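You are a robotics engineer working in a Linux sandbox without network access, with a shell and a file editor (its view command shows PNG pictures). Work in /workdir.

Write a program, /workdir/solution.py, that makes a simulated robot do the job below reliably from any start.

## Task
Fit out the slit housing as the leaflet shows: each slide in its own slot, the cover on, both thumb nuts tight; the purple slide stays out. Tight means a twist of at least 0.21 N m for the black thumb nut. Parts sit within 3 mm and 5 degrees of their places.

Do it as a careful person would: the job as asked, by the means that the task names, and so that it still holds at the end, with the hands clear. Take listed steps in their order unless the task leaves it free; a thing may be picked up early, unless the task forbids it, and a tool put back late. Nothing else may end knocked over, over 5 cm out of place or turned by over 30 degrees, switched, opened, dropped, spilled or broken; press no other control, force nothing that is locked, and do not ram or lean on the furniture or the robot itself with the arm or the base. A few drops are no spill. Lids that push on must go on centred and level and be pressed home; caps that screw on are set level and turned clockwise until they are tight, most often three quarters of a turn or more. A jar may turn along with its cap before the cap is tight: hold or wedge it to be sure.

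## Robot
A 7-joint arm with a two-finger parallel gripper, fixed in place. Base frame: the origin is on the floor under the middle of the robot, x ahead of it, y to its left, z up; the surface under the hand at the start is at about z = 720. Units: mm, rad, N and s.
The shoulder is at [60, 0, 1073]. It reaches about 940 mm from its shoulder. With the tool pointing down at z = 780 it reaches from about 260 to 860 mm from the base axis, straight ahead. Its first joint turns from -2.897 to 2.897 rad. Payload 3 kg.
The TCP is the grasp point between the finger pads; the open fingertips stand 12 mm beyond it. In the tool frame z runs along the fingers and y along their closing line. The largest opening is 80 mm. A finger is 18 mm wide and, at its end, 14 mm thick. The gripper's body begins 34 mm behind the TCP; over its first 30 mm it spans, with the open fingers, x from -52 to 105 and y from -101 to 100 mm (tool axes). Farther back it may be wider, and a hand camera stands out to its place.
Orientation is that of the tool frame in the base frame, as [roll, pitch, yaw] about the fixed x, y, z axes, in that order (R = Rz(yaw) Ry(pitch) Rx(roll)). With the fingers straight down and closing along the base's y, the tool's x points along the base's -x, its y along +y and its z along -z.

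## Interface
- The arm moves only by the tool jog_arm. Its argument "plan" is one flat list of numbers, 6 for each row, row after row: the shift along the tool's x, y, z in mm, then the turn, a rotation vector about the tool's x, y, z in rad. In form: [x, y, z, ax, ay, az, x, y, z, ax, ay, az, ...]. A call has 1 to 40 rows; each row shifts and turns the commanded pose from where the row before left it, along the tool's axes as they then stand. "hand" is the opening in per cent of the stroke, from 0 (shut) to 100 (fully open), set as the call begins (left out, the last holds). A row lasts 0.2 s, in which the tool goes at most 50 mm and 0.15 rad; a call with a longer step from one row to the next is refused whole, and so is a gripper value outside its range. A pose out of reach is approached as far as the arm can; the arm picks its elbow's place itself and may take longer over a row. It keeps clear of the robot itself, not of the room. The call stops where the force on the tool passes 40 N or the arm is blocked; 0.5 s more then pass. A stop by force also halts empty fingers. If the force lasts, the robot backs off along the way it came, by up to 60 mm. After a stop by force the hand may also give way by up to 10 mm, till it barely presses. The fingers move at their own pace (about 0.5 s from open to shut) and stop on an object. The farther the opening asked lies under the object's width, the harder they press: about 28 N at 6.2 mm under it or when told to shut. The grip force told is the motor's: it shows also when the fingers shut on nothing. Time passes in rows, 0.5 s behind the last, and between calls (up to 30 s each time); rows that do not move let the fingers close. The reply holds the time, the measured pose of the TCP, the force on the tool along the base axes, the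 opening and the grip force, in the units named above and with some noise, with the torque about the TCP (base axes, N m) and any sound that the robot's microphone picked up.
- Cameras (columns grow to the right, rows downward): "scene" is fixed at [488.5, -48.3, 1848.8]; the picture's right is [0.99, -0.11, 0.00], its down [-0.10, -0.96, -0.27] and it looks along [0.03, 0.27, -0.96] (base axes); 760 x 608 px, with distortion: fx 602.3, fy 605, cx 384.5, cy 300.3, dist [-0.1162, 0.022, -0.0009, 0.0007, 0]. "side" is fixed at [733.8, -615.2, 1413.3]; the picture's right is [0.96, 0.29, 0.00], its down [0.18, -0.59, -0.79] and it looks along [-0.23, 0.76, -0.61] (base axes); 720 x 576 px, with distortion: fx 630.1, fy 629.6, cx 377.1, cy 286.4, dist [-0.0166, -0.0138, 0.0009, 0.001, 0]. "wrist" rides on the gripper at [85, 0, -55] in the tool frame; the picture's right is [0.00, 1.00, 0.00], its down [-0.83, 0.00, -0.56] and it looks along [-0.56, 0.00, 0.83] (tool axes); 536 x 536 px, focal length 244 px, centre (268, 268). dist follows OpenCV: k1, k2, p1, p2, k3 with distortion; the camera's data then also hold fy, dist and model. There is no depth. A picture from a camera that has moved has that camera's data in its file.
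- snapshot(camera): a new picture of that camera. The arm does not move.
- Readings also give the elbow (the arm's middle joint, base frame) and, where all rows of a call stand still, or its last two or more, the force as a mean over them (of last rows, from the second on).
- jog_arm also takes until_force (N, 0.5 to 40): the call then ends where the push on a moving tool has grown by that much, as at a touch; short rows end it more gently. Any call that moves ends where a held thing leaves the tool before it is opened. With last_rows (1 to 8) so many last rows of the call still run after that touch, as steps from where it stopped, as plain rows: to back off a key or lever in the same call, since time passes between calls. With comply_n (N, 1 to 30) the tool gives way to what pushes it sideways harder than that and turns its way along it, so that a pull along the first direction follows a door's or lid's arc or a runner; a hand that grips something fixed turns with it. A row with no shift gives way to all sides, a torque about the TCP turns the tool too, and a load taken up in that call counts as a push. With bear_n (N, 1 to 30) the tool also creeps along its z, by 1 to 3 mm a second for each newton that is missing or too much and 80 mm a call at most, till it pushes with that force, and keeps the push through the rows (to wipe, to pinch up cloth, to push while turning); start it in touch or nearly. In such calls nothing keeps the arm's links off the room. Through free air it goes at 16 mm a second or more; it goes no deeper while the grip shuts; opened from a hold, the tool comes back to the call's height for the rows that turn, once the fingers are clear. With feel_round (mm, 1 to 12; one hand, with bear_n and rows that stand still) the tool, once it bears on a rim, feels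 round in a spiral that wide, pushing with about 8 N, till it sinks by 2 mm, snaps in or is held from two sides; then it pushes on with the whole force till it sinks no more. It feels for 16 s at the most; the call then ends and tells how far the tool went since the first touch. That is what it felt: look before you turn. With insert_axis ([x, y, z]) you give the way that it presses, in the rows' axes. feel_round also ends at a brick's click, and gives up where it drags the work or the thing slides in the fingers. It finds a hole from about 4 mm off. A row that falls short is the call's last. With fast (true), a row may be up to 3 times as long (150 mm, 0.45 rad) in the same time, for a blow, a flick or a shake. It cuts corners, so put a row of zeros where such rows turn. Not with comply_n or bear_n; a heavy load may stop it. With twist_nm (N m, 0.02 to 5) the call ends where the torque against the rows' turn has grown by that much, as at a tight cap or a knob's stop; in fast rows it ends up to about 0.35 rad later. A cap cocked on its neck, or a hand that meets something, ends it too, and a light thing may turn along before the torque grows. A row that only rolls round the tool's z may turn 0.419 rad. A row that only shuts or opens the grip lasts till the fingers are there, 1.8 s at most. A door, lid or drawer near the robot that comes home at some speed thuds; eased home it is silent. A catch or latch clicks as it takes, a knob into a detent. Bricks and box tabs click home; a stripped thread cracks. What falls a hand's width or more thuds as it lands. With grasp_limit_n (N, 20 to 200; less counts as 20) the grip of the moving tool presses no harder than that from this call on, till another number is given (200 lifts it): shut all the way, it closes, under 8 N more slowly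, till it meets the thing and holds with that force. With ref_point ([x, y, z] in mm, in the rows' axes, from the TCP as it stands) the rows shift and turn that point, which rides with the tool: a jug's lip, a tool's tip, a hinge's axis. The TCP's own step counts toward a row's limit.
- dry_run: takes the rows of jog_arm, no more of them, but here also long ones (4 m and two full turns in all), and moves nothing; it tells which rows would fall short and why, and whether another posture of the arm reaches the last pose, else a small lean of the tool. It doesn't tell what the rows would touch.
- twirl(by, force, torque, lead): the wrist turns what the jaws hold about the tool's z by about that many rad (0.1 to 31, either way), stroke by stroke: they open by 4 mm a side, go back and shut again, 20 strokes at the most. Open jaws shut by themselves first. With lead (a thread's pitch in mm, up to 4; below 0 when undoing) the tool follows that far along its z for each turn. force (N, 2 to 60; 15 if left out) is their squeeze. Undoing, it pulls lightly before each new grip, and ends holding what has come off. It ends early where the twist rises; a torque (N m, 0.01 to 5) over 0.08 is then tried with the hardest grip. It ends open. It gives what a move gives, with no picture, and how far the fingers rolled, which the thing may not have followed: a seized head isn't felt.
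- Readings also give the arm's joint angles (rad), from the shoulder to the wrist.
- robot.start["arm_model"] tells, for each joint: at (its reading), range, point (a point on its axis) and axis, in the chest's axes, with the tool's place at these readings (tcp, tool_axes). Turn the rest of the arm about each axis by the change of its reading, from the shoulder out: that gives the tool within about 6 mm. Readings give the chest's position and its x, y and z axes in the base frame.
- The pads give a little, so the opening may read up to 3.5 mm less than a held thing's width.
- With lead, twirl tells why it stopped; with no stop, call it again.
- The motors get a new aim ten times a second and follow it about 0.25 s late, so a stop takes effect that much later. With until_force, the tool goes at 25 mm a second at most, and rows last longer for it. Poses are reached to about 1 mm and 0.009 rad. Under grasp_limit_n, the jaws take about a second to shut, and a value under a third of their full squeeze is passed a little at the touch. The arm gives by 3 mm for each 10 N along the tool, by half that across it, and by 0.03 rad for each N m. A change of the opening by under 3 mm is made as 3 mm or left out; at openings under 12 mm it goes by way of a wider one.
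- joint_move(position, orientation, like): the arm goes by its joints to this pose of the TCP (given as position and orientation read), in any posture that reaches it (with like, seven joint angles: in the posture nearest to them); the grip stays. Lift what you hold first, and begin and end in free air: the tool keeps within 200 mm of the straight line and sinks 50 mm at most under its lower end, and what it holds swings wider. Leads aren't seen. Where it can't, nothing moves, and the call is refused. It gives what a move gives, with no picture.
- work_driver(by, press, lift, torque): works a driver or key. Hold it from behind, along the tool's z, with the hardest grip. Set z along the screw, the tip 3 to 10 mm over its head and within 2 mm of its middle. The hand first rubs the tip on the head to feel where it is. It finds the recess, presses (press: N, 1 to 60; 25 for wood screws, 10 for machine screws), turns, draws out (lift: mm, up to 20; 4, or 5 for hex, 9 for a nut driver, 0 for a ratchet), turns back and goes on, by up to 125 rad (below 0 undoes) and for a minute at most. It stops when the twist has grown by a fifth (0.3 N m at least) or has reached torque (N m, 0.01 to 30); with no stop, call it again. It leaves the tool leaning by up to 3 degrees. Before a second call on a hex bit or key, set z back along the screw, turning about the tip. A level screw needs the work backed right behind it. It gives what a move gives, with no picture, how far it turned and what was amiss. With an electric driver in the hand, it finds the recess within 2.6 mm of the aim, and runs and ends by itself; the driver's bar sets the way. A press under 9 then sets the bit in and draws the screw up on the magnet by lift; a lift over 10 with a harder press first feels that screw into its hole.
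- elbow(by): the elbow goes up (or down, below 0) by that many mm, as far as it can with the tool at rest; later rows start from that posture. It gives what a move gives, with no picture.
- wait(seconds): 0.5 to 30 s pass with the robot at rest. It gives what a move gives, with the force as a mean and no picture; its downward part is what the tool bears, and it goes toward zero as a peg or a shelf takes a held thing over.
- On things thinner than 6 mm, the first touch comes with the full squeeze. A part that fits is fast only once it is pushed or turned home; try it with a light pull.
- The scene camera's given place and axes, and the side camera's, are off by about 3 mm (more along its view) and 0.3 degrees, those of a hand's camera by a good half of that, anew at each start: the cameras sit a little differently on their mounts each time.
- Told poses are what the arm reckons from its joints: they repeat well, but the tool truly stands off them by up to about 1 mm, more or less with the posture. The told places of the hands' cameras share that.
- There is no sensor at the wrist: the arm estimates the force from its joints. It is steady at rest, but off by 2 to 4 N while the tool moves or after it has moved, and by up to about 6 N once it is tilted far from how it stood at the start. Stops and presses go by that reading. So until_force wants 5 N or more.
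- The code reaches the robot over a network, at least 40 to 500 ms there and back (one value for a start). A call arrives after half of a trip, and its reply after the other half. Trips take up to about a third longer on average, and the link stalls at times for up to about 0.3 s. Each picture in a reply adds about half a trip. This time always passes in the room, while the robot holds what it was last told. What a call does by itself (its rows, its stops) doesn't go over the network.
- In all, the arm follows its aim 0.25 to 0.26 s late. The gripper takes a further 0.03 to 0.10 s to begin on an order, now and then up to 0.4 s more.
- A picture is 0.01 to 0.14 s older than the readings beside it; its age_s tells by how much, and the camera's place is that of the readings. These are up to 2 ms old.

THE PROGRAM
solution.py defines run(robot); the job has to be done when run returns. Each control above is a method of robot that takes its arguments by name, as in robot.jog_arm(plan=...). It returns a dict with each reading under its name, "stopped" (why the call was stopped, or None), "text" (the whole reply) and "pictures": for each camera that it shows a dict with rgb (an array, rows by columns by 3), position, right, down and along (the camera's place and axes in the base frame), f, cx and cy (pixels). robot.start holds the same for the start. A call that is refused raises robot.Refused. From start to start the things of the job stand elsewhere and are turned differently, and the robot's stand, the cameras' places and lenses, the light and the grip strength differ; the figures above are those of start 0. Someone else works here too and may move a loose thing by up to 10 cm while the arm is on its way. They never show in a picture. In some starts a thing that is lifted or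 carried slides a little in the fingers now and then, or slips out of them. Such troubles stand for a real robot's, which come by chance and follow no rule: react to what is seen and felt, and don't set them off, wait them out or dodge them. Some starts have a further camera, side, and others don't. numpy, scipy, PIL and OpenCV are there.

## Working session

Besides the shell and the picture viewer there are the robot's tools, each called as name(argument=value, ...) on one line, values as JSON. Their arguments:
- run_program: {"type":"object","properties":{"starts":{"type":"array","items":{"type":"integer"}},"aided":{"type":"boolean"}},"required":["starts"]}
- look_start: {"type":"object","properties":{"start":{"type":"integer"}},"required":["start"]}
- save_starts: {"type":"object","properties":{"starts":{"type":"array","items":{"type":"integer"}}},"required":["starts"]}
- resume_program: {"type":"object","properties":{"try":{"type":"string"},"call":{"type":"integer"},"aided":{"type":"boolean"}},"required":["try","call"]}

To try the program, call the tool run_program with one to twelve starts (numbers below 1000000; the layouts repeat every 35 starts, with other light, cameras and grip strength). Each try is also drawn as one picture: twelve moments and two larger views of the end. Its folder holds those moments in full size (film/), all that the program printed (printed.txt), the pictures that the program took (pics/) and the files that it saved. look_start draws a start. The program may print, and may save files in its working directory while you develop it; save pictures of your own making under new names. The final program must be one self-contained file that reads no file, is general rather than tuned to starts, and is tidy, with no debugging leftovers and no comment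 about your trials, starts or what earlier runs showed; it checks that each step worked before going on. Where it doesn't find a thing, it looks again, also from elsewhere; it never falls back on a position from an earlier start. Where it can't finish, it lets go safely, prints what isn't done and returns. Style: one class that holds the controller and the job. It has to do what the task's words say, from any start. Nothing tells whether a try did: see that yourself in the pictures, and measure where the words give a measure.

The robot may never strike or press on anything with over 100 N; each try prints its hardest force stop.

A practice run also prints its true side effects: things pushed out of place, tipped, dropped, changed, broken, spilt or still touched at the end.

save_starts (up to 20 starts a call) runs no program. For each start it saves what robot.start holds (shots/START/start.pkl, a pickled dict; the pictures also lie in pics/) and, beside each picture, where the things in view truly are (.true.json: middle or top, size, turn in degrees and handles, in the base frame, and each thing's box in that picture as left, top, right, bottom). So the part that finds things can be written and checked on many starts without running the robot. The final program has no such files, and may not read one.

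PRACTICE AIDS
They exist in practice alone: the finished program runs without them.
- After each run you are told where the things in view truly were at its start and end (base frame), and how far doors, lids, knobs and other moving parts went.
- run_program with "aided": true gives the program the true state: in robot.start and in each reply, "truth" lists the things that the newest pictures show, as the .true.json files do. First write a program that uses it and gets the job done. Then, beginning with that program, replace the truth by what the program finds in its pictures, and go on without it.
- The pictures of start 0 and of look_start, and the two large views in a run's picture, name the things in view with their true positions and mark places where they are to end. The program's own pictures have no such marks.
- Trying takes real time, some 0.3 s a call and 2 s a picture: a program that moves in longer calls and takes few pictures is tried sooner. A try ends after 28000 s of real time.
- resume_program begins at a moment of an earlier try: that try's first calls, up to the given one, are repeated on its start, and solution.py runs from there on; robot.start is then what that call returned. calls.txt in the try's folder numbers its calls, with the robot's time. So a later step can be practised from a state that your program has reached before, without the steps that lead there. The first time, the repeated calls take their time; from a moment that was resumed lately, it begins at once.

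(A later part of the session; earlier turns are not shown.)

```bash
cd /workdir && cat src/30_vision.py
```

```text
    # ------------------------------------------------------------ pictures

    def view_of(self, picture, on_hand):
        told = shift(*picture["position"])
        told[:3, :3] = Rotation.from_matrix(
            np.array([picture["right"], picture["down"], picture["along"]]).T).as_matrix()
        image = cv2.GaussianBlur(np.asarray(picture["rgb"], np.float32), (0, 0), 0.6)
        view = SimpleNamespace(
            told=told, on_hand=on_hand, image=image, tool=self.pose, dist=picture.get("dist"),
            focal=np.array([picture["f"], picture.get("fy", picture["f"])]),
            centre=np.array([picture["cx"], picture["cy"]]) - 0.5,
            hand=carry(self.pose, HAND[:1] + self.fingers(max(0.0, self.width))))
        self.balance(view)
        return view

    def balance(self, view):
        """Scale the colours so that the bench reads 1, 1, 1."""
        if self.bench is None:
            grey = np.median(view.image.reshape(-1, 3), axis=0)
        else:
            spots = place(self.bench, [(x, y, 0) for x in range(-500, 520, 12) for y in range(-130, 250, 12)])
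            screens = np.concatenate([view.hand, self.obstacles(["bench", "unknown"])])
            spots = spots[self.inside(view, self.project(view, spots))]
            spots = spots[~hidden(self.eye(view)[:3, 3], spots, screens)]
            enough = len(spots) > 60 or self.grey is None
            grey = np.median(self.sample(view.image, self.project(view, spots)), axis=0) if enough else self.grey
            self.grey = grey if self.grey is None else self.grey
        view.rgb = view.image / np.maximum(grey, 20).astype(np.float32)
        view.grain = grain_of(view.rgb)

    def snap(self):
        return self.view_of(self.robot.snapshot(camera="wrist")["pictures"]["wrist"], True)

    def eye(self, view):
        return view.told @ self.mount if view.on_hand else view.told

    def project(self, view, points):
        local = place(invert(self.eye(view)), points)
        depth = local[..., 2:]
        plane = np.where(depth > 1, local[..., :2] / np.maximum(depth, 1), 9.0)
        if view.dist is not None:
            k1, k2, p1, p2, k3 = view.dist
            x, y = np.moveaxis(np.clip(plane, -1.3, 1.3), -1, 0)
            rr = x * x + y * y
            gain = 1 + rr * (k1 + rr * (k2 + rr * k3))
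            plane = np.stack([x * gain + 2 * p1 * x * y + p2 * (rr + 2 * x * x),
                              y * gain + p1 * (rr + 2 * y * y) + 2 * p2 * x * y], -1)
        return plane * view.focal + view.centre

    @staticmethod
    def inside(view, pixels, border=3):
        return ((pixels > border) & (pixels < np.array(view.image.shape[1::-1]) - 1 - border)).all(-1)

    @staticmethod
    def sample(image, pixels):
        count = pixels[..., 0].size
        grid = np.resize(pixels.astype(np.float32), (count // 1024 + 1, 1024, 2)) if count else np.zeros((1, 1, 2), "f")
        values = cv2.remap(image, grid, None, cv2.INTER_LINEAR, borderMode=cv2.BORDER_REPLICATE)
        return values.reshape(-1, *image.shape[2:])[:count].reshape(*pixels.shape[:-1], *image.shape[2:])

    # ------------------------------------------------------------ fitting models to edges

    @staticmethod
    def shown(kind, facing):
        """Which edges show, by how their two faces are turned toward the eye."""
        return (facing.max(0) > 0.02) & ((facing.min(0) <= 0.02) | (not MODELS[kind].outline))

    def seen_edges(self, view, kind, pose, screens):
        """The model's edge points that this view can show."""
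        edges, eye = MODELS[kind].edges, self.eye(view)[:3, 3]
        points = place(pose, edges[:, 0])
        toward = (eye - points) @ pose[:3, :3]
        facing = np.einsum("nj,nkj->kn", toward / norm(toward)[:, None], edges[:, 2:4])
        good = self.shown(kind, facing) & self.inside(view, self.project(view, points))
        screens = np.concatenate([screens, view.hand, carry(pose, MODELS[kind].screens)])
        good[good] = ~hidden(eye, points[good], screens)
        one, two = np.where(facing.min(0) < 0, abs(facing), 1)[..., None]
        outward = two * edges[:, 2] + one * edges[:, 3]  # where a rounded edge shows
        edges = edges.copy()
        edges[:, 0] += edges[:, 5] * (outward / norm(outward)[:, None] - edges[:, 2] - edges[:, 3])
        return edges[good]

    def rate(self, kind, poses, views):
        """How well the model's edges run along edges in the views, for each of many poses."""
        edges, total, count = MODELS[kind].edges, np.zeros(len(poses)), np.full(len(poses), 5.0)
        edges = edges[::max(1, len(edges) // 70), :4].transpose(1, 2, 0).astype(np.float32)
        for view in views:
            local = (invert(self.eye(view)) @ poses).astype(np.float32)
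            points, along, *faces = local[:, :3, :3] @ edges[:, None]
            points = points + local[:, :3, 3:]
            plane = points[:, :2] / np.maximum(points[:, 2:], 1)
            pixels = plane.transpose(0, 2, 1) * np.float32(view.focal) + np.float32(view.centre)
            good = self.shown(kind, -(np.array(faces) * points).sum(2)) & self.inside(view, pixels)
            dx, dy = (along[:, :2] - plane * along[:, 2:]).transpose(1, 0, 2)
            grain = self.sample(view.grain, pixels)
            total += (good * (grain[..., 0] * (dy * dy - dx * dx) - 2 * grain[..., 1] * dx * dy)
                      / (dx * dx + dy * dy + 1e-9)).sum(1)
            count += good.sum(1)
        return total / count

    def showing(self, views, point, leave_out=(), most=4):
        """The views in which a point is in plain sight, the nearest first."""
        points, screens = np.array([point]), self.obstacles(["bench", "unknown", *leave_out])
        views = [view for view in views if self.inside(view, self.project(view, points), 12)[0]
                 and not hidden(self.eye(view)[:3, 3], points, np.concatenate([screens, view.hand]))[0]]
        return sorted(views, key=lambda view: norm(self.eye(view)[:3, 3] - point) / view.focal[0])[:most]

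    def match(self, view, edges, pose, reach):
        """Search across each edge point: its place, normal in the picture, miss in pixels and contrast."""
        points = place(pose, edges[:, 0])
        pixels = self.project(view, points)
        along = self.project(view, points + edges[:, 1] @ pose[:3, :3].T) - pixels
        normals = along[:, ::-1] * (1, -1) / np.maximum(norm(along), 1e-6)[:, None]
        side = ((self.project(view, points + edges[:, 4] @ pose[:3, :3].T) - pixels) * normals).sum(1)
        offsets = np.arange(-reach - 1.5, reach + 2, 0.5)
        profile = self.sample(view.rgb, pixels[:, None] + offsets[:, None] * normals[:, None])
        change = (profile[:, 2:] - profile[:, :-2]) / (0.35 + 0.65 * profile[:, 1:-1].mean(2, keepdims=True))
        light = change.mean(2)
        strength = np.hypot(light, 1.5 * norm(change - light[..., None]))
        sided = norm(edges[:, 4]) > 0
        strength[sided] = np.maximum(0, -light * np.sign(side)[:, None])[sided]
        before, peak, after = strength[:, :-2], strength[:, 1:-1], strength[:, 2:]
        offsets = offsets[2:-2]
        merit = (peak >= before) * (peak >= after) * peak / (peak + 0.15) * np.exp(-(offsets / (reach + 0.5)) ** 2)
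        best = np.arange(len(points)), merit.argmax(1)
        bend = np.minimum(before[best] + after[best] - 2 * peak[best], -1e-6)
        miss = offsets[best[1]] + np.clip(0.25 * (before[best] - after[best]) / bend, -0.5, 0.5)
        contrast = np.where(merit[best] > 0, peak[best] ** 2 / (peak[best] ** 2 + 0.04 ** 2), 0)
        return points, normals, miss, contrast

    def fit(self, kind, pose, views, slack, leave_out=(), reaches=(4, 3, 2, 2, 1.5), calibrate=False, frame=None):
        """Move a model onto the edges in the views; `slack` is how far it may shift and turn in the frame.

        Gives the pose and the share of the model's edges that were met.
        """
        screens = self.obstacles(["bench", "unknown", *leave_out])
        seen = [(view, self.seen_edges(view, kind, pose, screens)) for view in views]
        seen = [(view, edges) for view, edges in seen if len(edges) >= 8]
        if not seen:
            return pose, 0.0
        stiffness = 1 / np.r_[slack, [2.0] * 3 + [0.003] * 3 if calibrate else [1e-6] * 6] ** 2
        moved = np.r_[np.zeros(6), calibrate * self.mount[:3, 3], calibrate * rotvec(self.mount)]
        if frame is None:
            frame = shift(*place(pose, MODELS[kind].edges[:, 0].mean(0)))
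        for reach in reaches:
            matrix, vector, met = np.diag(stiffness), -stiffness * moved, []
            for view, edges in seen:
                points, normals, miss, contrast = self.match(view, edges, pose, reach)
                eye = self.eye(view)
                local = place(invert(eye), points)
                slope = np.c_[normals, -(normals * local[:, :2]).sum(1) / local[:, 2]] * view.focal[0] / local[:, 2:]
                push = slope @ eye[:3, :3].T @ frame[:3, :3]
                rows = np.c_[push, np.cross(place(invert(frame), points), push), -slope, -np.cross(local, slope)]
                weight = contrast / (1 + (miss / (0.3 * reach)) ** 2)
                matrix += rows.T * weight @ rows
                vector += rows.T * weight @ miss
                met.append(contrast * np.exp(-(miss / max(1.0, view.focal[0] / local[:, 2].mean() * 0.7)) ** 2))
            step = np.linalg.solve(matrix, vector)
            moved += step
            pose = frame @ shift(*step[:3]) @ turn(step[3:6]) @ invert(frame) @ pose
            if calibrate:
                self.mount = self.mount @ shift(*step[6:9]) @ turn(step[9:])
        met = np.concatenate(met)
        return pose, met.sum() / (len(met) + 6)

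    def hunt(self, kind, poses, views, slack, leave_out=(), tries=4, frame=None):
        """The best of the fits that begin at the most promising of many poses."""
        rating = np.concatenate([self.rate(kind, poses[i:i + 1500], views[:3]) for i in range(0, len(poses), 1500)])
        marks = np.einsum("nij,mj->nmi", poses[:, :3, :3], corners(MODELS[kind].shape[:1])) + poses[:, None, :3, 3]
        fits = []
        for _ in range(tries):
            best = rating.argmax()
            fits.append(self.fit(kind, poses[best], views, slack, leave_out, frame=frame))
            rating[norm(marks - marks[best]).max(1) < 8] = -1
        return max(fits, key=lambda fit: fit[1])

    # ------------------------------------------------------------ finding things

    def put(self, name, kind, pose):
        self.things[name] = SimpleNamespace(kind=kind, pose=pose, shape=MODELS[kind].shape, sure=True)

    def grid(self, area, pitch, heights):
        """Points over the bench, by height, row and column."""
        z, y, x = np.meshgrid(heights, np.arange(*area[2:], pitch), np.arange(*area[:2], pitch), indexing="ij")
        return place(self.bench, np.stack([x, y, z], -1))

    def spot_housing(self, view):
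        """The housing's rough place as the one long green thing in a view, and how well it stands out."""
        xs, ys = np.arange(-400, 1100, 3.0), np.arange(-950, 950, 3.0)
        pixels = self.project(view, np.stack([*np.meshgrid(xs, ys), np.full((len(ys), len(xs)), BENCH_Z + TOP)], -1))
        inside, light = self.inside(view, pixels), np.log(self.sample(view.image, pixels) + 8)
        green = light[..., 1] - (light[..., 0] + light[..., 2]) / 2
        green = (np.clip((green - np.median(green[inside])) / 0.1, 0, 1) * inside).astype(np.float32)
        x, y = np.meshgrid(steps(180, 3), steps(180, 3))
        found = []
        for yaw in np.arange(0, 180, 2) * DEG:
            u, v = abs(x * np.cos(yaw) + y * np.sin(yaw)), abs(y * np.cos(yaw) - x * np.sin(yaw))
            inner, outer = (u < 145) & (v < 30), (u < 175) & (v < 65) & ~((u < 150) & (v < 35))
            _, score, _, (column, row) = cv2.minMaxLoc(cv2.filter2D(green, -1, inner / inner.sum() - outer / outer.sum()))
            found.append((flat(xs[column], ys[row], BENCH_Z, yaw), score))
        pose, score = max(found, key=lambda item: item[1])
        return pose @ turn(np.pi * Z * (pose[:3, 1] @ pose[:3, 3] < 0)), score

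    def find_housing(self, views):
        """Fit the housing, and with it the camera's place on the hand, from views in opposite directions."""
        near = self.showing(views, place(self.bench, TOP * Z), most=9)
        near = [view for view in near if abs(view.told[:3, 0] @ self.bench[:3, 1]) > 0.9 and view.told[2, 3] > BENCH_Z + 250]
        pair = [next(view for view in near if side * view.told[:3, 0] @ self.bench[:3, 1] > 0) for side in (1, -1)]
        poses = self.bench @ spread(steps(39, 3), steps(21, 3), yaws=steps(5, 1) * DEG)
        one, two = [self.hunt("housing", poses, [view], ON_TOP, tries=8)[0] for view in pair]
        pose = blend(one, two, 0.5)
        self.mount = self.mount @ shift(*((pose - one)[:3, 3] @ pair[0].told[:3, :3]))
        for _ in range(2):
            pose, score = self.fit("housing", pose, views, (10, 10, 1, 1e-4, 1e-4, 0.05), reaches=(3, 2, 2, 1.5, 1.5),
                                   calibrate=True)
        return pose, score

    def find_leaflet(self, views):
        near = self.showing(views, place(self.bench, (30, 110, 40)), ["leaflet"], 5)
        poses = self.bench @ spread([30], 110 + steps(72, 2), yaws=steps(20, 0.8) * DEG)
        pose = self.hunt("leaflet", poses, near, (1, 10, 0.01, 1e-4, 1e-4, 0.1), ["leaflet"])[0]
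        poses = pose @ spread(steps(140, 2), steps(9, 1.5), yaws=steps(1, 0.5) * DEG)
        return self.hunt("leaflet", poses, near, ON_TOP, ["leaflet"], 6)

    def find_level(self, name, foot, views):
        """Sweep the whole bench for a long thing that lies level, with its foot at this height."""
        edges = MODELS[name].edges
        points = self.grid(BENCH_AREA, 3, [foot + edges[:, 0, 2].max()])[0]
        others = [other for other in self.things if other not in ("housing", "leaflet") or foot >= TOP]
        field, count = 0, 0.5
        for view in views:
            pixels = self.project(view, points)
            screens = np.concatenate([view.hand, self.obstacles(others)])
            good = self.inside(view, pixels)
            good[good] = ~hidden(self.eye(view)[:3, 3], points[good], screens)
            good = cv2.erode(good.astype(np.float32), np.ones((3, 3)))[..., None]
            field = field + good * grain_of(self.sample(cv2.GaussianBlur(view.rgb, (0, 0), 0.9), pixels))
            count = count + good
        field, found = field / count, []
        for yaw in np.arange(0, 180, 1.5) * DEG:
            (u, v), (dx, dy) = np.moveaxis(edges[:, :2] @ turn(yaw * Z)[:2, :3].T, 0, -1)
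            kernel = np.zeros((101, 101, 2), np.float32)
            np.add.at(kernel, (np.rint(v / 3).astype(int) + 50, np.rint(u / 3).astype(int) + 50),
                      np.c_[dy * dy - dx * dx, -2 * dx * dy])
            _, score, _, (column, row) = cv2.minMaxLoc(sum(
                cv2.filter2D(field[..., i], -1, kernel[..., i], borderType=cv2.BORDER_CONSTANT) for i in (0, 1)))
            found.append((score, flat(*points[row, column, :2], self.bench[2, 3] + foot, yaw_of(self.bench) + yaw)))
        fits = []
        for _, pose in sorted(found, key=lambda item: -item[0])[:4]:
            near = self.showing(views, place(pose, 40 * Z), [name], 4) or views
            fits.append(self.hunt(name, pose @ spread(steps(36, 2), steps(4, 2), yaws=steps(1.4, 0.7) * DEG),
                                  near, ON_TOP, [name], 3))
        return max(fits, key=lambda fit: fit[1])

    def colour_spots(self, name, views, area):
        """Free places at which the views agree on a part's colour, the clearest first."""
        points = self.grid(area, 4, (7, 13, 20, 28, 37, 47, 58, 70, 82)).reshape(-1, 3)
        likes = []
        for view in views:
            pixels = self.project(view, points)
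            likes.append(self.sample(likeness(view.rgb, PARTS[name][1]), pixels) * self.inside(view, pixels))
        likes = np.array(likes)
        keep = likes.sum(0) > 0.45 * min(3, len(views))
        solids = self.obstacles([name, "bench", "unknown"])
        keep[keep] = point_gaps(points[keep], solids).min(1, initial=9) > 2.5
        points, likes = points[keep], likes[:, keep]
        seen = np.zeros(likes.shape, bool)
        for i, view in enumerate(views):
            eye = self.eye(view)[:3, 3]
            seen[i] = self.inside(view, self.project(view, points)) & ~hidden(eye, points, np.concatenate([view.hand, solids]))
            if name == "white":  # shiny things behind the place can look as white
                likes[i] *= 1 - 0.45 * hidden(eye, 2 * points - eye, solids)
        merit = (likes * seen).sum(0) / (seen.sum(0) + 0.6)
        points, merit = points[merit > 0.3], merit[merit > 0.3]
        tree = KDTree(points)
        mass = np.array([(merit[group] ** 3).sum() for group in tree.query_ball_point(points, 12)])
        spots = []
        while len(spots) < (24 if name == "white" else 4) and mass.max(initial=0) > 0.8:
            best = mass.argmax()
            group = tree.query_ball_point(points[best], 16)
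            spots.append(np.average(points[group], 0, merit[group] ** 3))
            mass[tree.query_ball_point(points[best], 26)] = 0
        return spots

    def colour_share(self, name, pose, views):
        """How much of the part's coloured piece has its colour in the views."""
        if name not in PARTS:
            return 1.0
        kind, colour = PARTS[name]
        points = place(pose, MODELS[kind].coloured + np.array(list(itertools.product((-3, 3), (-4, 4), (-8, 0, 8)))))
        return np.mean([likeness(self.sample(view.rgb, self.project(view, points)), colour) for view in views])

    def part_at(self, name, spot, views, any_pose):
        """The pose of a part whose colour shows at this spot, and how sure it is."""
        kind = PARTS[name][0]
        part, views = MODELS[kind], self.showing(views, spot + 4 * Z, [name], 5)
        if not views:
            return None, 0.0
        fits = []
        for rest in part.rests:
            middle = place(rest, part.coloured)
            yaws = [0] if part.outline and abs(rest[2, 2]) > 0.9 else np.arange(0, 360, 10) * DEG
            if abs(self.bench[2, 3] + middle[2] - spot[2]) < 18:
                poses = spread(spot[0] + steps(7.5, 2.5), spot[1] + steps(7.5, 2.5), [self.bench[2, 3]], yaws)
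                fits.append(self.hunt(kind, poses @ shift(*-middle[:2]) @ rest, views, ON_TOP, [name]))
        pose, score = max(fits, key=lambda fit: fit[1], default=(None, 0.0))
        if score > 0.4:
            loose, better = self.fit(kind, pose, views, FREE, [name])
            if better > score + (0.03 if kind == "slide" else 0.15) and norm(np.diff([place(p, corners(part.shape)) for p in (pose, loose)], axis=0)).max() > 2:
                pose, score = loose, better
        if score < 0.55 and any_pose:
            angles = itertools.product(range(0, 360, 15), range(0, 121, 15), [0] if part.outline else range(-90, 90, 22))
            turns = np.array([turn(a * DEG * Z) @ turn(b * DEG * Y) @ turn(c * DEG * Z) for a, b, c in angles
                              if b > 30 or c == -2 or c == 0 or a % 45 == 0]) @ shift(*-np.array(part.coloured))
            poses = (spread(*(spot[:, None] + np.outer((3, 3, 5), (-1, 0, 1))))[:, None] @ turns).reshape(-1, 4, 4)
            lowest = (poses[:, 2, :3] @ corners(part.shape).T).min(1) + poses[:, 2, 3] - self.bench[2, 3]
            if (lowest > -5).any():
                loose, better = self.hunt(kind, poses[lowest > -5], views, FREE, [name], 10)
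                loose, better = self.fit(kind, loose, views, FREE, [name])
                if better > score + (0.05 if kind == "slide" else 0.12):
                    pose, score = loose, better
        if part.outline and pose is not None and pose[2, 2] > 0.94 and abs(pose[2, 3] - self.bench[2, 3]) < 5:
            pose = self.fit(kind, flat(*place(pose, 15 * Z)[:2], self.bench[2, 3], 0), views, ON_TOP, [name])[0]
        return pose, 0.0 if pose is None else score * min(1, 0.3 + self.colour_share(name, pose, views))

    def find_part(self, name, views, area=BENCH_AREA):
        fits = [(None, 0.0)]
        for rank, spot in enumerate(self.colour_spots(name, views, area)):
            fits.append(self.part_at(name, spot, views, rank < 3 or spot[2] > self.bench[2, 3] + 30))
            if max(score for _, score in fits) > 0.55 and (name != "white" or rank > 1):
                break
        return max(fits, key=lambda fit: fit[1])
```

```bash
cd /workdir && cat src/40_plan.py src/50_look.py
```

```text
    # ------------------------------------------------------------ planning

    def grips(self, name, pose):
        """The ways to turn the hand to a part that has this pose, the likeliest first."""
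        part, found = MODELS[self.things[name].kind], []
        for spin, (handle, axis, cost), pitch, flip in itertools.product(
                part.spins, part.handles, range(0, 360, 5), (0, np.pi)):
            order = [(axis + 2) % 3, axis, (axis + 1) % 3]
            face = shift(*handle[:3, 3])
            face[:3, :3] = handle[:3, order]
            spin, tool = turn(spin * DEG * Z), face @ turn(pitch * DEG * Y) @ turn(flip * Z)
            lean = lean_of(pose @ spin @ tool)
            if lean < 56 * DEG:
                failures = sum(np.less(apart(pose @ spin @ tool, other), (30, 0.4)).all() for other in self.failed_grips)
                guess = cost + 0.25 * lean + 0.3 * lean ** 2 + 0.4 * failures + 0.9 * end_on(invert(tool))
                found.append(SimpleNamespace(spin=spin, at=pose @ spin, face=face, half=handle[3, order], tool=tool,
                                             guess=guess, cost=None))
        return sorted(found, key=lambda grip: grip.guess)

    def settle(self, name, grip, leave_out=()):
        """Find where the pads sit best on the handle, how wide to open, and the arm's posture; else no cost is set."""
        grip.cost = np.inf
        thing, tool = self.things[name], grip.at @ grip.tool
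        closing = tool[:3, 1]
        along = np.cross(closing, Z) / norm(np.cross(closing, Z))
        offsets = np.array([a * along + b * np.cross(along, closing) for a in steps(12, 2) for b in np.arange(-8, 24, 0.75)])
        pads = (PAD @ tool[:3, :3].T + offsets[:, None]) @ (grip.at @ grip.face)[:3, :3]
        touch = np.clip((grip.half - abs(pads)) / 2 + 0.5, 0, 1)[..., ::2].prod(-1)
        enough = 4 * touch.sum(1) > 30
        offsets, touch, area = offsets[enough], touch[enough], 4 * touch[enough].sum(1)
        solids = self.obstacles([name, *leave_out])
        own = carry(grip.at, thing.shape + [box(-145, 145, -40, 40, -20, -2)] * (thing.kind == "cover"))
        body = box_gaps(carry([tool], HAND), np.concatenate([solids, own]), offsets)[0]
        if body.max() < 2:
            return
        options = []
        for play, extra in ((7, 0), (4.5, 0.15), (2.5, 0.5)):
            opening = 2 * (grip.half[1] + play)
            tips = box_gaps(carry([tool], self.fingers(opening)), solids, offsets)[0]
            shut = box_gaps(carry([tool], self.fingers(2 * grip.half[1] + 3)), np.concatenate([solids, own]), offsets)[0]
            cost = extra + 40 / area + 0.5 * np.exp(0.7 - tips) + 0.8 * np.exp((2 - body) / 3) + 0.01 * abs(offsets @ along)
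            cost[(np.minimum(tips, shut) < 0.7) | (body < 2)] = np.inf
            options.append((cost.min(), opening, cost.argmin()))
        cost, grip.opening, best = min(options)
        if cost == np.inf:
            return
        tool, grip.pinch = shift(*offsets[best]) @ tool, np.average(PAD, 0, touch[best])
        rises = np.arange(3, LIFT, 4)[:, None] * Z
        if (box_gaps(carry([tool], HAND + self.fingers(grip.opening)), solids, rises).min() < 0.7
                or box_gaps(carry([grip.at], thing.shape), self.obstacles([name, "housing", "block", *leave_out]),
                            rises[1:]).min() < -2.5):
            return
        grip.tool = invert(grip.at) @ tool
        grip.joints, strain = self.posture([raised(tool, LIFT), raised(tool, LIFT / 2), tool], [name])
        grip.cost = grip.guess + cost + strain

    def placing(self, name, in_hand, opening, target, seat, lenient=False):
        """How the hand can leave a part at the target: the height at which it lets go, the posture and the cost."""
        part, tool = MODELS[self.things[name].kind], target @ invert(in_hand)
        if lean_of(tool) > ((part.lean if seat else 56) + 10 * lenient) * DEG:
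            return None
        heights, solids = np.arange(0, LIFT, 1.0), self.obstacles([name])
        body, tips = [box_gaps(carry([tool], boxes), solids, heights[:, None] * Z)[0]
                      for boxes in (HAND, self.fingers(opening))]
        for margin in (5, 2.5, 0):
            height = heights[(body < margin) | (tips < 0.5 + seat)].max(initial=-1) + 1
            if height <= (part.fall if seat else 2) + 4 * lenient:
                break
        else:
            return None
        key = tuple(np.round(raised(tool, height)[:3] * (30, 30, 30, 0.3)).flat)
        if key not in self.postures:
            self.postures[key] = self.posture([raised(tool, LIFT), raised(tool, LIFT / 2), raised(tool, height)], [name])
        joints, strain = self.postures[key]
        if joints is None:
            return None
        return SimpleNamespace(target=target, height=height, joints=joints,
                               cost=strain + 0.015 * height + 0.2 * lean_of(tool) + 0.2 * (5 - margin))

    def best_placing(self, name, in_hand, opening, targets, seat, lenient=False):
        found = [self.placing(name, in_hand, opening, target, seat, lenient) for target in targets]
        return min(filter(None, found), key=lambda placing: placing.cost, default=None)

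    def plan(self, name, grips, targets=None, seat=True, leave_out=(), enough=6):
        """The best of the grips with which the part can be taken and, if there are targets, be left at one."""
        limit = (MODELS[self.things[name].kind].lean if seat else 56) * DEG
        found = []
        for grip in grips:
            if found and (len(found) >= enough or grip.guess + 0.4 > min(cost for cost, _ in found)):
                break
            if targets is not None and min(lean_of(target @ grip.tool) for target in targets) > limit:
                continue
            if grip.cost is None:
                self.settle(name, grip, leave_out)
            if grip.cost == np.inf:
                continue
            if targets is None:
                found.append((grip.cost, grip))
            elif placing := self.best_placing(name, invert(grip.tool), grip.opening, targets, seat):
                found.append((grip.cost + placing.cost, grip))
        cost, grip = min(found, key=lambda item: item[0], default=(np.inf, None))
        return grip, cost

    def seats(self, name):
        """The poses in which a part is in its place."""
        count = 8 if self.things[name].kind == "nut" else 2
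        return [self.things["housing"].pose @ flat(*self.places[name], 2 * np.pi * i / count) for i in range(count)]

    def bare(self, points):
        """Whether the survey saw plain bench at these points."""
        seen = np.zeros(points.shape[:-1], bool)
        for view in self.views:
            pixels = self.project(view, points)
            colour = self.sample(view.rgb, pixels)
            seen |= (self.inside(view, pixels) & (abs(colour - 1).max(-1) < 0.17) & (np.ptp(colour, axis=-1) < 0.08)
                     & ~hidden(self.eye(view)[:3, 3], points.reshape(-1, 3), view.hand).reshape(seen.shape))
        return seen

    def free_spots(self, name):
        """Open places on the bench within easy reach, the best first."""
        points = self.grid(BENCH_AREA, 15, [0]).reshape(-1, 3)
        room = point_gaps(points + 8 * Z, self.obstacles([name, "bench"])).min(1)
        inner, outer = [points[:, None] + radius * np.array(ring(8)) for radius in (36, 80)]
        known = point_gaps(outer, self.obstacles(["bench"])).min(-1) < 15
        reach = norm(points[:, :2] - self.pivots[0, :2])
        cost = (abs(reach - 540) / 150 + 60 / np.clip(room, 1, 120) + norm(points - self.things[name].pose[:3, 3]) / 600
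                + 0.7 * (~self.bare(outer) & ~known).sum(1) + 100 * ((room < 48) | ~self.bare(inner).all(1)))
        spots = []
        while len(spots) < 10 and cost.min() < 100:
            spots.append(points[cost.argmin()])
            cost[norm(points - spots[-1]) < 55] = np.inf
        return spots

    def layovers(self, name):
        """Sets of like poses in which a part could be laid down to be taken anew."""
        part = MODELS[self.things[name].kind]
        spots = self.free_spots(name)
        for rest, spot in itertools.product(part.rests[:2], spots):
            spins = np.arange(0, 360, 30 if part.outline else 180) * DEG
            for yaw in [0] if part.outline and rest[2, 2] > 0.9 else np.arange(0, 180 if rest[2, 2] > 0.9 else 360, 30):
                pose = flat(*spot, yaw_of(self.bench) + yaw * DEG) @ shift(*-place(rest, 25 * Z)[:2]) @ rest
                yield [pose @ turn(spin * Z) for spin in spins]

    def layover(self, name, can_reach):
        """The best layover that `can_reach` prices, and from which the part can go on to its seat."""
        found, spare = [], None
        choices = ((*can_reach(targets), targets) for targets in self.layovers(name))
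        for choice, cost, targets in itertools.islice((item for item in choices if item[0] is not None), 40):
            if spare is None and abs(targets[0][2, 2] - self.things[name].pose[2, 2]) > 0.5:
                spare = choice, targets
            grip, onward = self.plan(name, self.grips(name, targets[0]), self.seats(name), enough=2)
            if grip is not None:
                found.append((cost + onward, choice, targets))
                if onward < 1.6 or len(found) == 4:
                    break
        return min(found, key=lambda item: item[0])[1:] if found else spare

    # ------------------------------------------------------------ looking round

    def look_from(self, stations, tilt=CAMERA_TILT):
        """Pictures from these places of the camera over the bench, or from as near to them as the arm gets."""
        views = []
        for x, y, height, half_turns in stations:
            pose = self.bench @ flat(x, y, height, half_turns * np.pi) @ turn(tilt * Y) @ DOWN @ shift(*-CAMERA)
            inward = (self.pivots[0] - pose[:3, 3]) * (1, 1, 0)
            for back in range(0, 250, 35):
                goal = shift(*back * inward / norm(inward)) @ pose
                if self.gaps([goal], HAND + self.fingers(80))[0] < 12:
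                    continue
                joints = self.posture([goal])[0]
                if joints is not None and self.route(goal, joints):
                    self.travel(goal, joints)
                    if self.width < 75:
                        self.set_opening(80)
                    views.append(self.snap())
                    break
        return views

    def sight_housing(self):
        """Tell from the scene camera roughly where the housing is; the arm is swung aside if it hides it."""
        for swing in (0, 0.6, -1.2):
            if swing:
                self.hop(raised(turn(swing * Z) @ self.pose, 40), self.joints + swing * np.eye(7)[0])
            pose, score = self.spot_housing(self.view_of(self.robot.snapshot(camera="scene")["pictures"]["scene"], False))
            if score > 0.45:
                return pose
        raise RuntimeError("the housing was not found")

    def survey(self):
        """Find the housing and the things round it."""
        self.things, self.bench, self.views = {}, None, []
        self.bench = self.sight_housing()
        for stations in (SURVEY, SECOND_SURVEY):
            self.things = {}
            self.put("unknown", "unknown", self.bench)
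            self.views += self.look_from(stations)
            pose, score = self.find_housing(self.views)
            if score < 0.3:
                continue
            self.bench = pose
            self.put("bench", "bench", pose)
            self.put("housing", "housing", pose @ turn(np.pi * Z * (self.tube_end(self.views) > 0)))
            (leaflet, printed), (block, wooden) = self.find_leaflet(self.views), self.find_level("block", 0, self.views)
            if min(printed, wooden) > 0.22:
                break
        else:
            raise RuntimeError("the housing, its leaflet and the slide block were not all found")
        self.put("leaflet", "leaflet", leaflet)
        self.put("block", "block", block)
        del self.things["unknown"]
        for view in self.views:
            self.balance(view)
        self.update(self.views)
        if any(name not in self.things for name in ("cover", *PARTS)):
            self.views += self.look_from(SECOND_SURVEY)
            self.update(self.views)

    def tube_end(self, views):
        """Whether the brass tube is at the housing's -x or +x end."""
        def brass(side):
            points = place(self.bench, [(side * x, y, 44) for x in (149, 152, 155) for y in (-6, 0, 6)])
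            near = self.showing(views, points[4] + 8 * Z, ["housing"])
            return sum(likeness(self.sample(view.rgb, self.project(view, points)), "brass").sum() for view in near)
        return max((-1, 1), key=brass)

    def read_leaflet(self):
        """Take the parts' places from the leaflet's picture from above, and their order from its steps."""
        for x, y, z in ((120, -117, 135), (140, -135, 150), (100, -150, 175)):
            self.travel(self.things["leaflet"].pose @ flat(x, y, z, np.pi / 2) @ turn(-0.2 * Y) @ DOWN)
            order = self.printed_order(self.snap())
            if order:
                break
        else:
            raise RuntimeError("the leaflet could not be read")
        self.places = {"first cassette": (POCKETS[0], 0, 16), "second cassette": (POCKETS[1], 0, 16),
                       **{name: (x, 0, 16) for name, x in zip(order, SLOTS)}, "cover": (0, 0, TOP),
                       "first nut": (STUDS[0], 0, TOP + 6), "second nut": (STUDS[1], 0, TOP + 6)}

    def printed_order(self, view):
        """The slides' colours from the tube's end on, as printed between the two nuts; None if they are not plain."""
        board = self.fit("leaflet", self.things["leaflet"].pose, [view], ON_TOP, ["leaflet"])[0] @ BOARD

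        def ink(spots, radius):
            dots = spots[..., None, :] + radius * np.array([0 * X, *ring(8)])
            return self.sample(view.image, self.project(view, place(board, dots))).mean(-2)

        window = spread(steps(6, 0.5), steps(6, 0.5))[:, :3, 3]
        left, right = [spots[ink(spots, 3.5).sum(1).argmin()] for spots in (PLAN_VIEW + window + x * X for x in (-52, 52))]
        middle, scale = (left + right) / 2, (right - left) / (STUDS[1] - STUDS[0])
        grey = ink(middle + np.outer((-102, 102), scale), 2).mean(0)
        ends = ink(middle + np.outer((-152, 152), scale), 1) / grey
        tabs = ink(middle + np.outer(SLOTS, scale), 1) / grey
        shares = tabs / tabs.sum(1, keepdims=True)
        order = [min(SLIDES, key=lambda name: norm(share - COLOURS[name][:3])) for share in shares]
        warmth = ends[:, 0] - ends[:, 2]
        if set(order) != set(SLIDES) or np.ptp(warmth) < 0.12:
            return None
        return order if warmth[0] > warmth[1] else order[::-1]

    def find_cover(self, views):
        """The cover lies on its rest, unless it was moved or dropped."""
        fits = []
        for foot in (REST_TOP, 0, 30, TOP, STUD_TOP):
            fits.append(self.find_level("cover", foot, views))
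            if fits[-1][1] > 0.45:
                return fits[-1]
        loose = [self.fit("cover", pose, views, (8, 8, 15, 0.2, 0.2, 0.1), ["cover"], (8, 6, 4, 3, 2, 2, 1.5))
                 for pose, _ in fits]
        return max(fits + [(pose, score - 0.05) for pose, score in loose], key=lambda fit: fit[1])

    def middle(self, name):
        thing = self.things[name]
        return place(thing.pose, MODELS[thing.kind].coloured)

    def still_there(self, name, views):
        """Whether the views, so far as they show its place, agree with a part's known pose."""
        thing = self.things[name]
        near = self.showing(views, self.middle(name) + 4 * Z, [name], 5)
        if len(near) < 2:
            return True
        pose, score = self.fit(thing.kind, thing.pose, near, ON_TOP, [name])
        return score > 0.4 and apart(pose, thing.pose)[0] < 3 and self.colour_share(name, pose, near) > 0.3

    def update(self, views, area=BENCH_AREA):
        """Check the loose parts against new views, and find those that are not where they were."""
        loose = [name for name in ("cover", *PARTS) if name not in self.done]
        for name in loose:
            if name in self.things and not (self.things[name].sure and self.still_there(name, views)):
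                self.last_seen[name] = self.middle(name)
                del self.things[name]
        for name in [name for name in loose if name not in self.things]:
            pose, score = self.find_cover(views) if name == "cover" else self.find_part(name, views, area)
            if score > 0.33:
                self.put(name, PARTS[name][0] if name in PARTS else name, pose)
                self.things[name].sure = score > 0.46 or area != BENCH_AREA
                if name == "cover" and abs(pose[2, 3] - self.bench[2, 3] - REST_TOP) < 2:
                    self.put("rest", "rest", raised(pose, -REST_TOP))

    def known(self, name):
        return name in self.things and self.things[name].sure

    def look_round(self, spot):
        """Look at a place from three sides, and bring the parts there up to date."""
        x, y, _ = place(invert(self.bench), spot)
        views = self.look_from([(x + 45, y, 235, 1), (x, y - 70, 235, 0.5), (x - 45, y, 235, 0)])
        self.update(views, (x - 140, x + 140, y - 140, y + 140))

    def seek(self, name):
        """Make sure of where a part is: look where it was last, then over the whole bench."""
        views = []
        for stations in ((), SURVEY, SECOND_SURVEY):
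            if stations:
                views += self.look_from(stations)
                self.update(views)
            if name in self.things and not self.known(name):
                self.look_round(self.middle(name))
            elif not stations and name not in self.things and name in self.last_seen:
                self.look_round(self.last_seen[name])
            if self.known(name):
                return
        raise RuntimeError(f"the {name} was not found")
```

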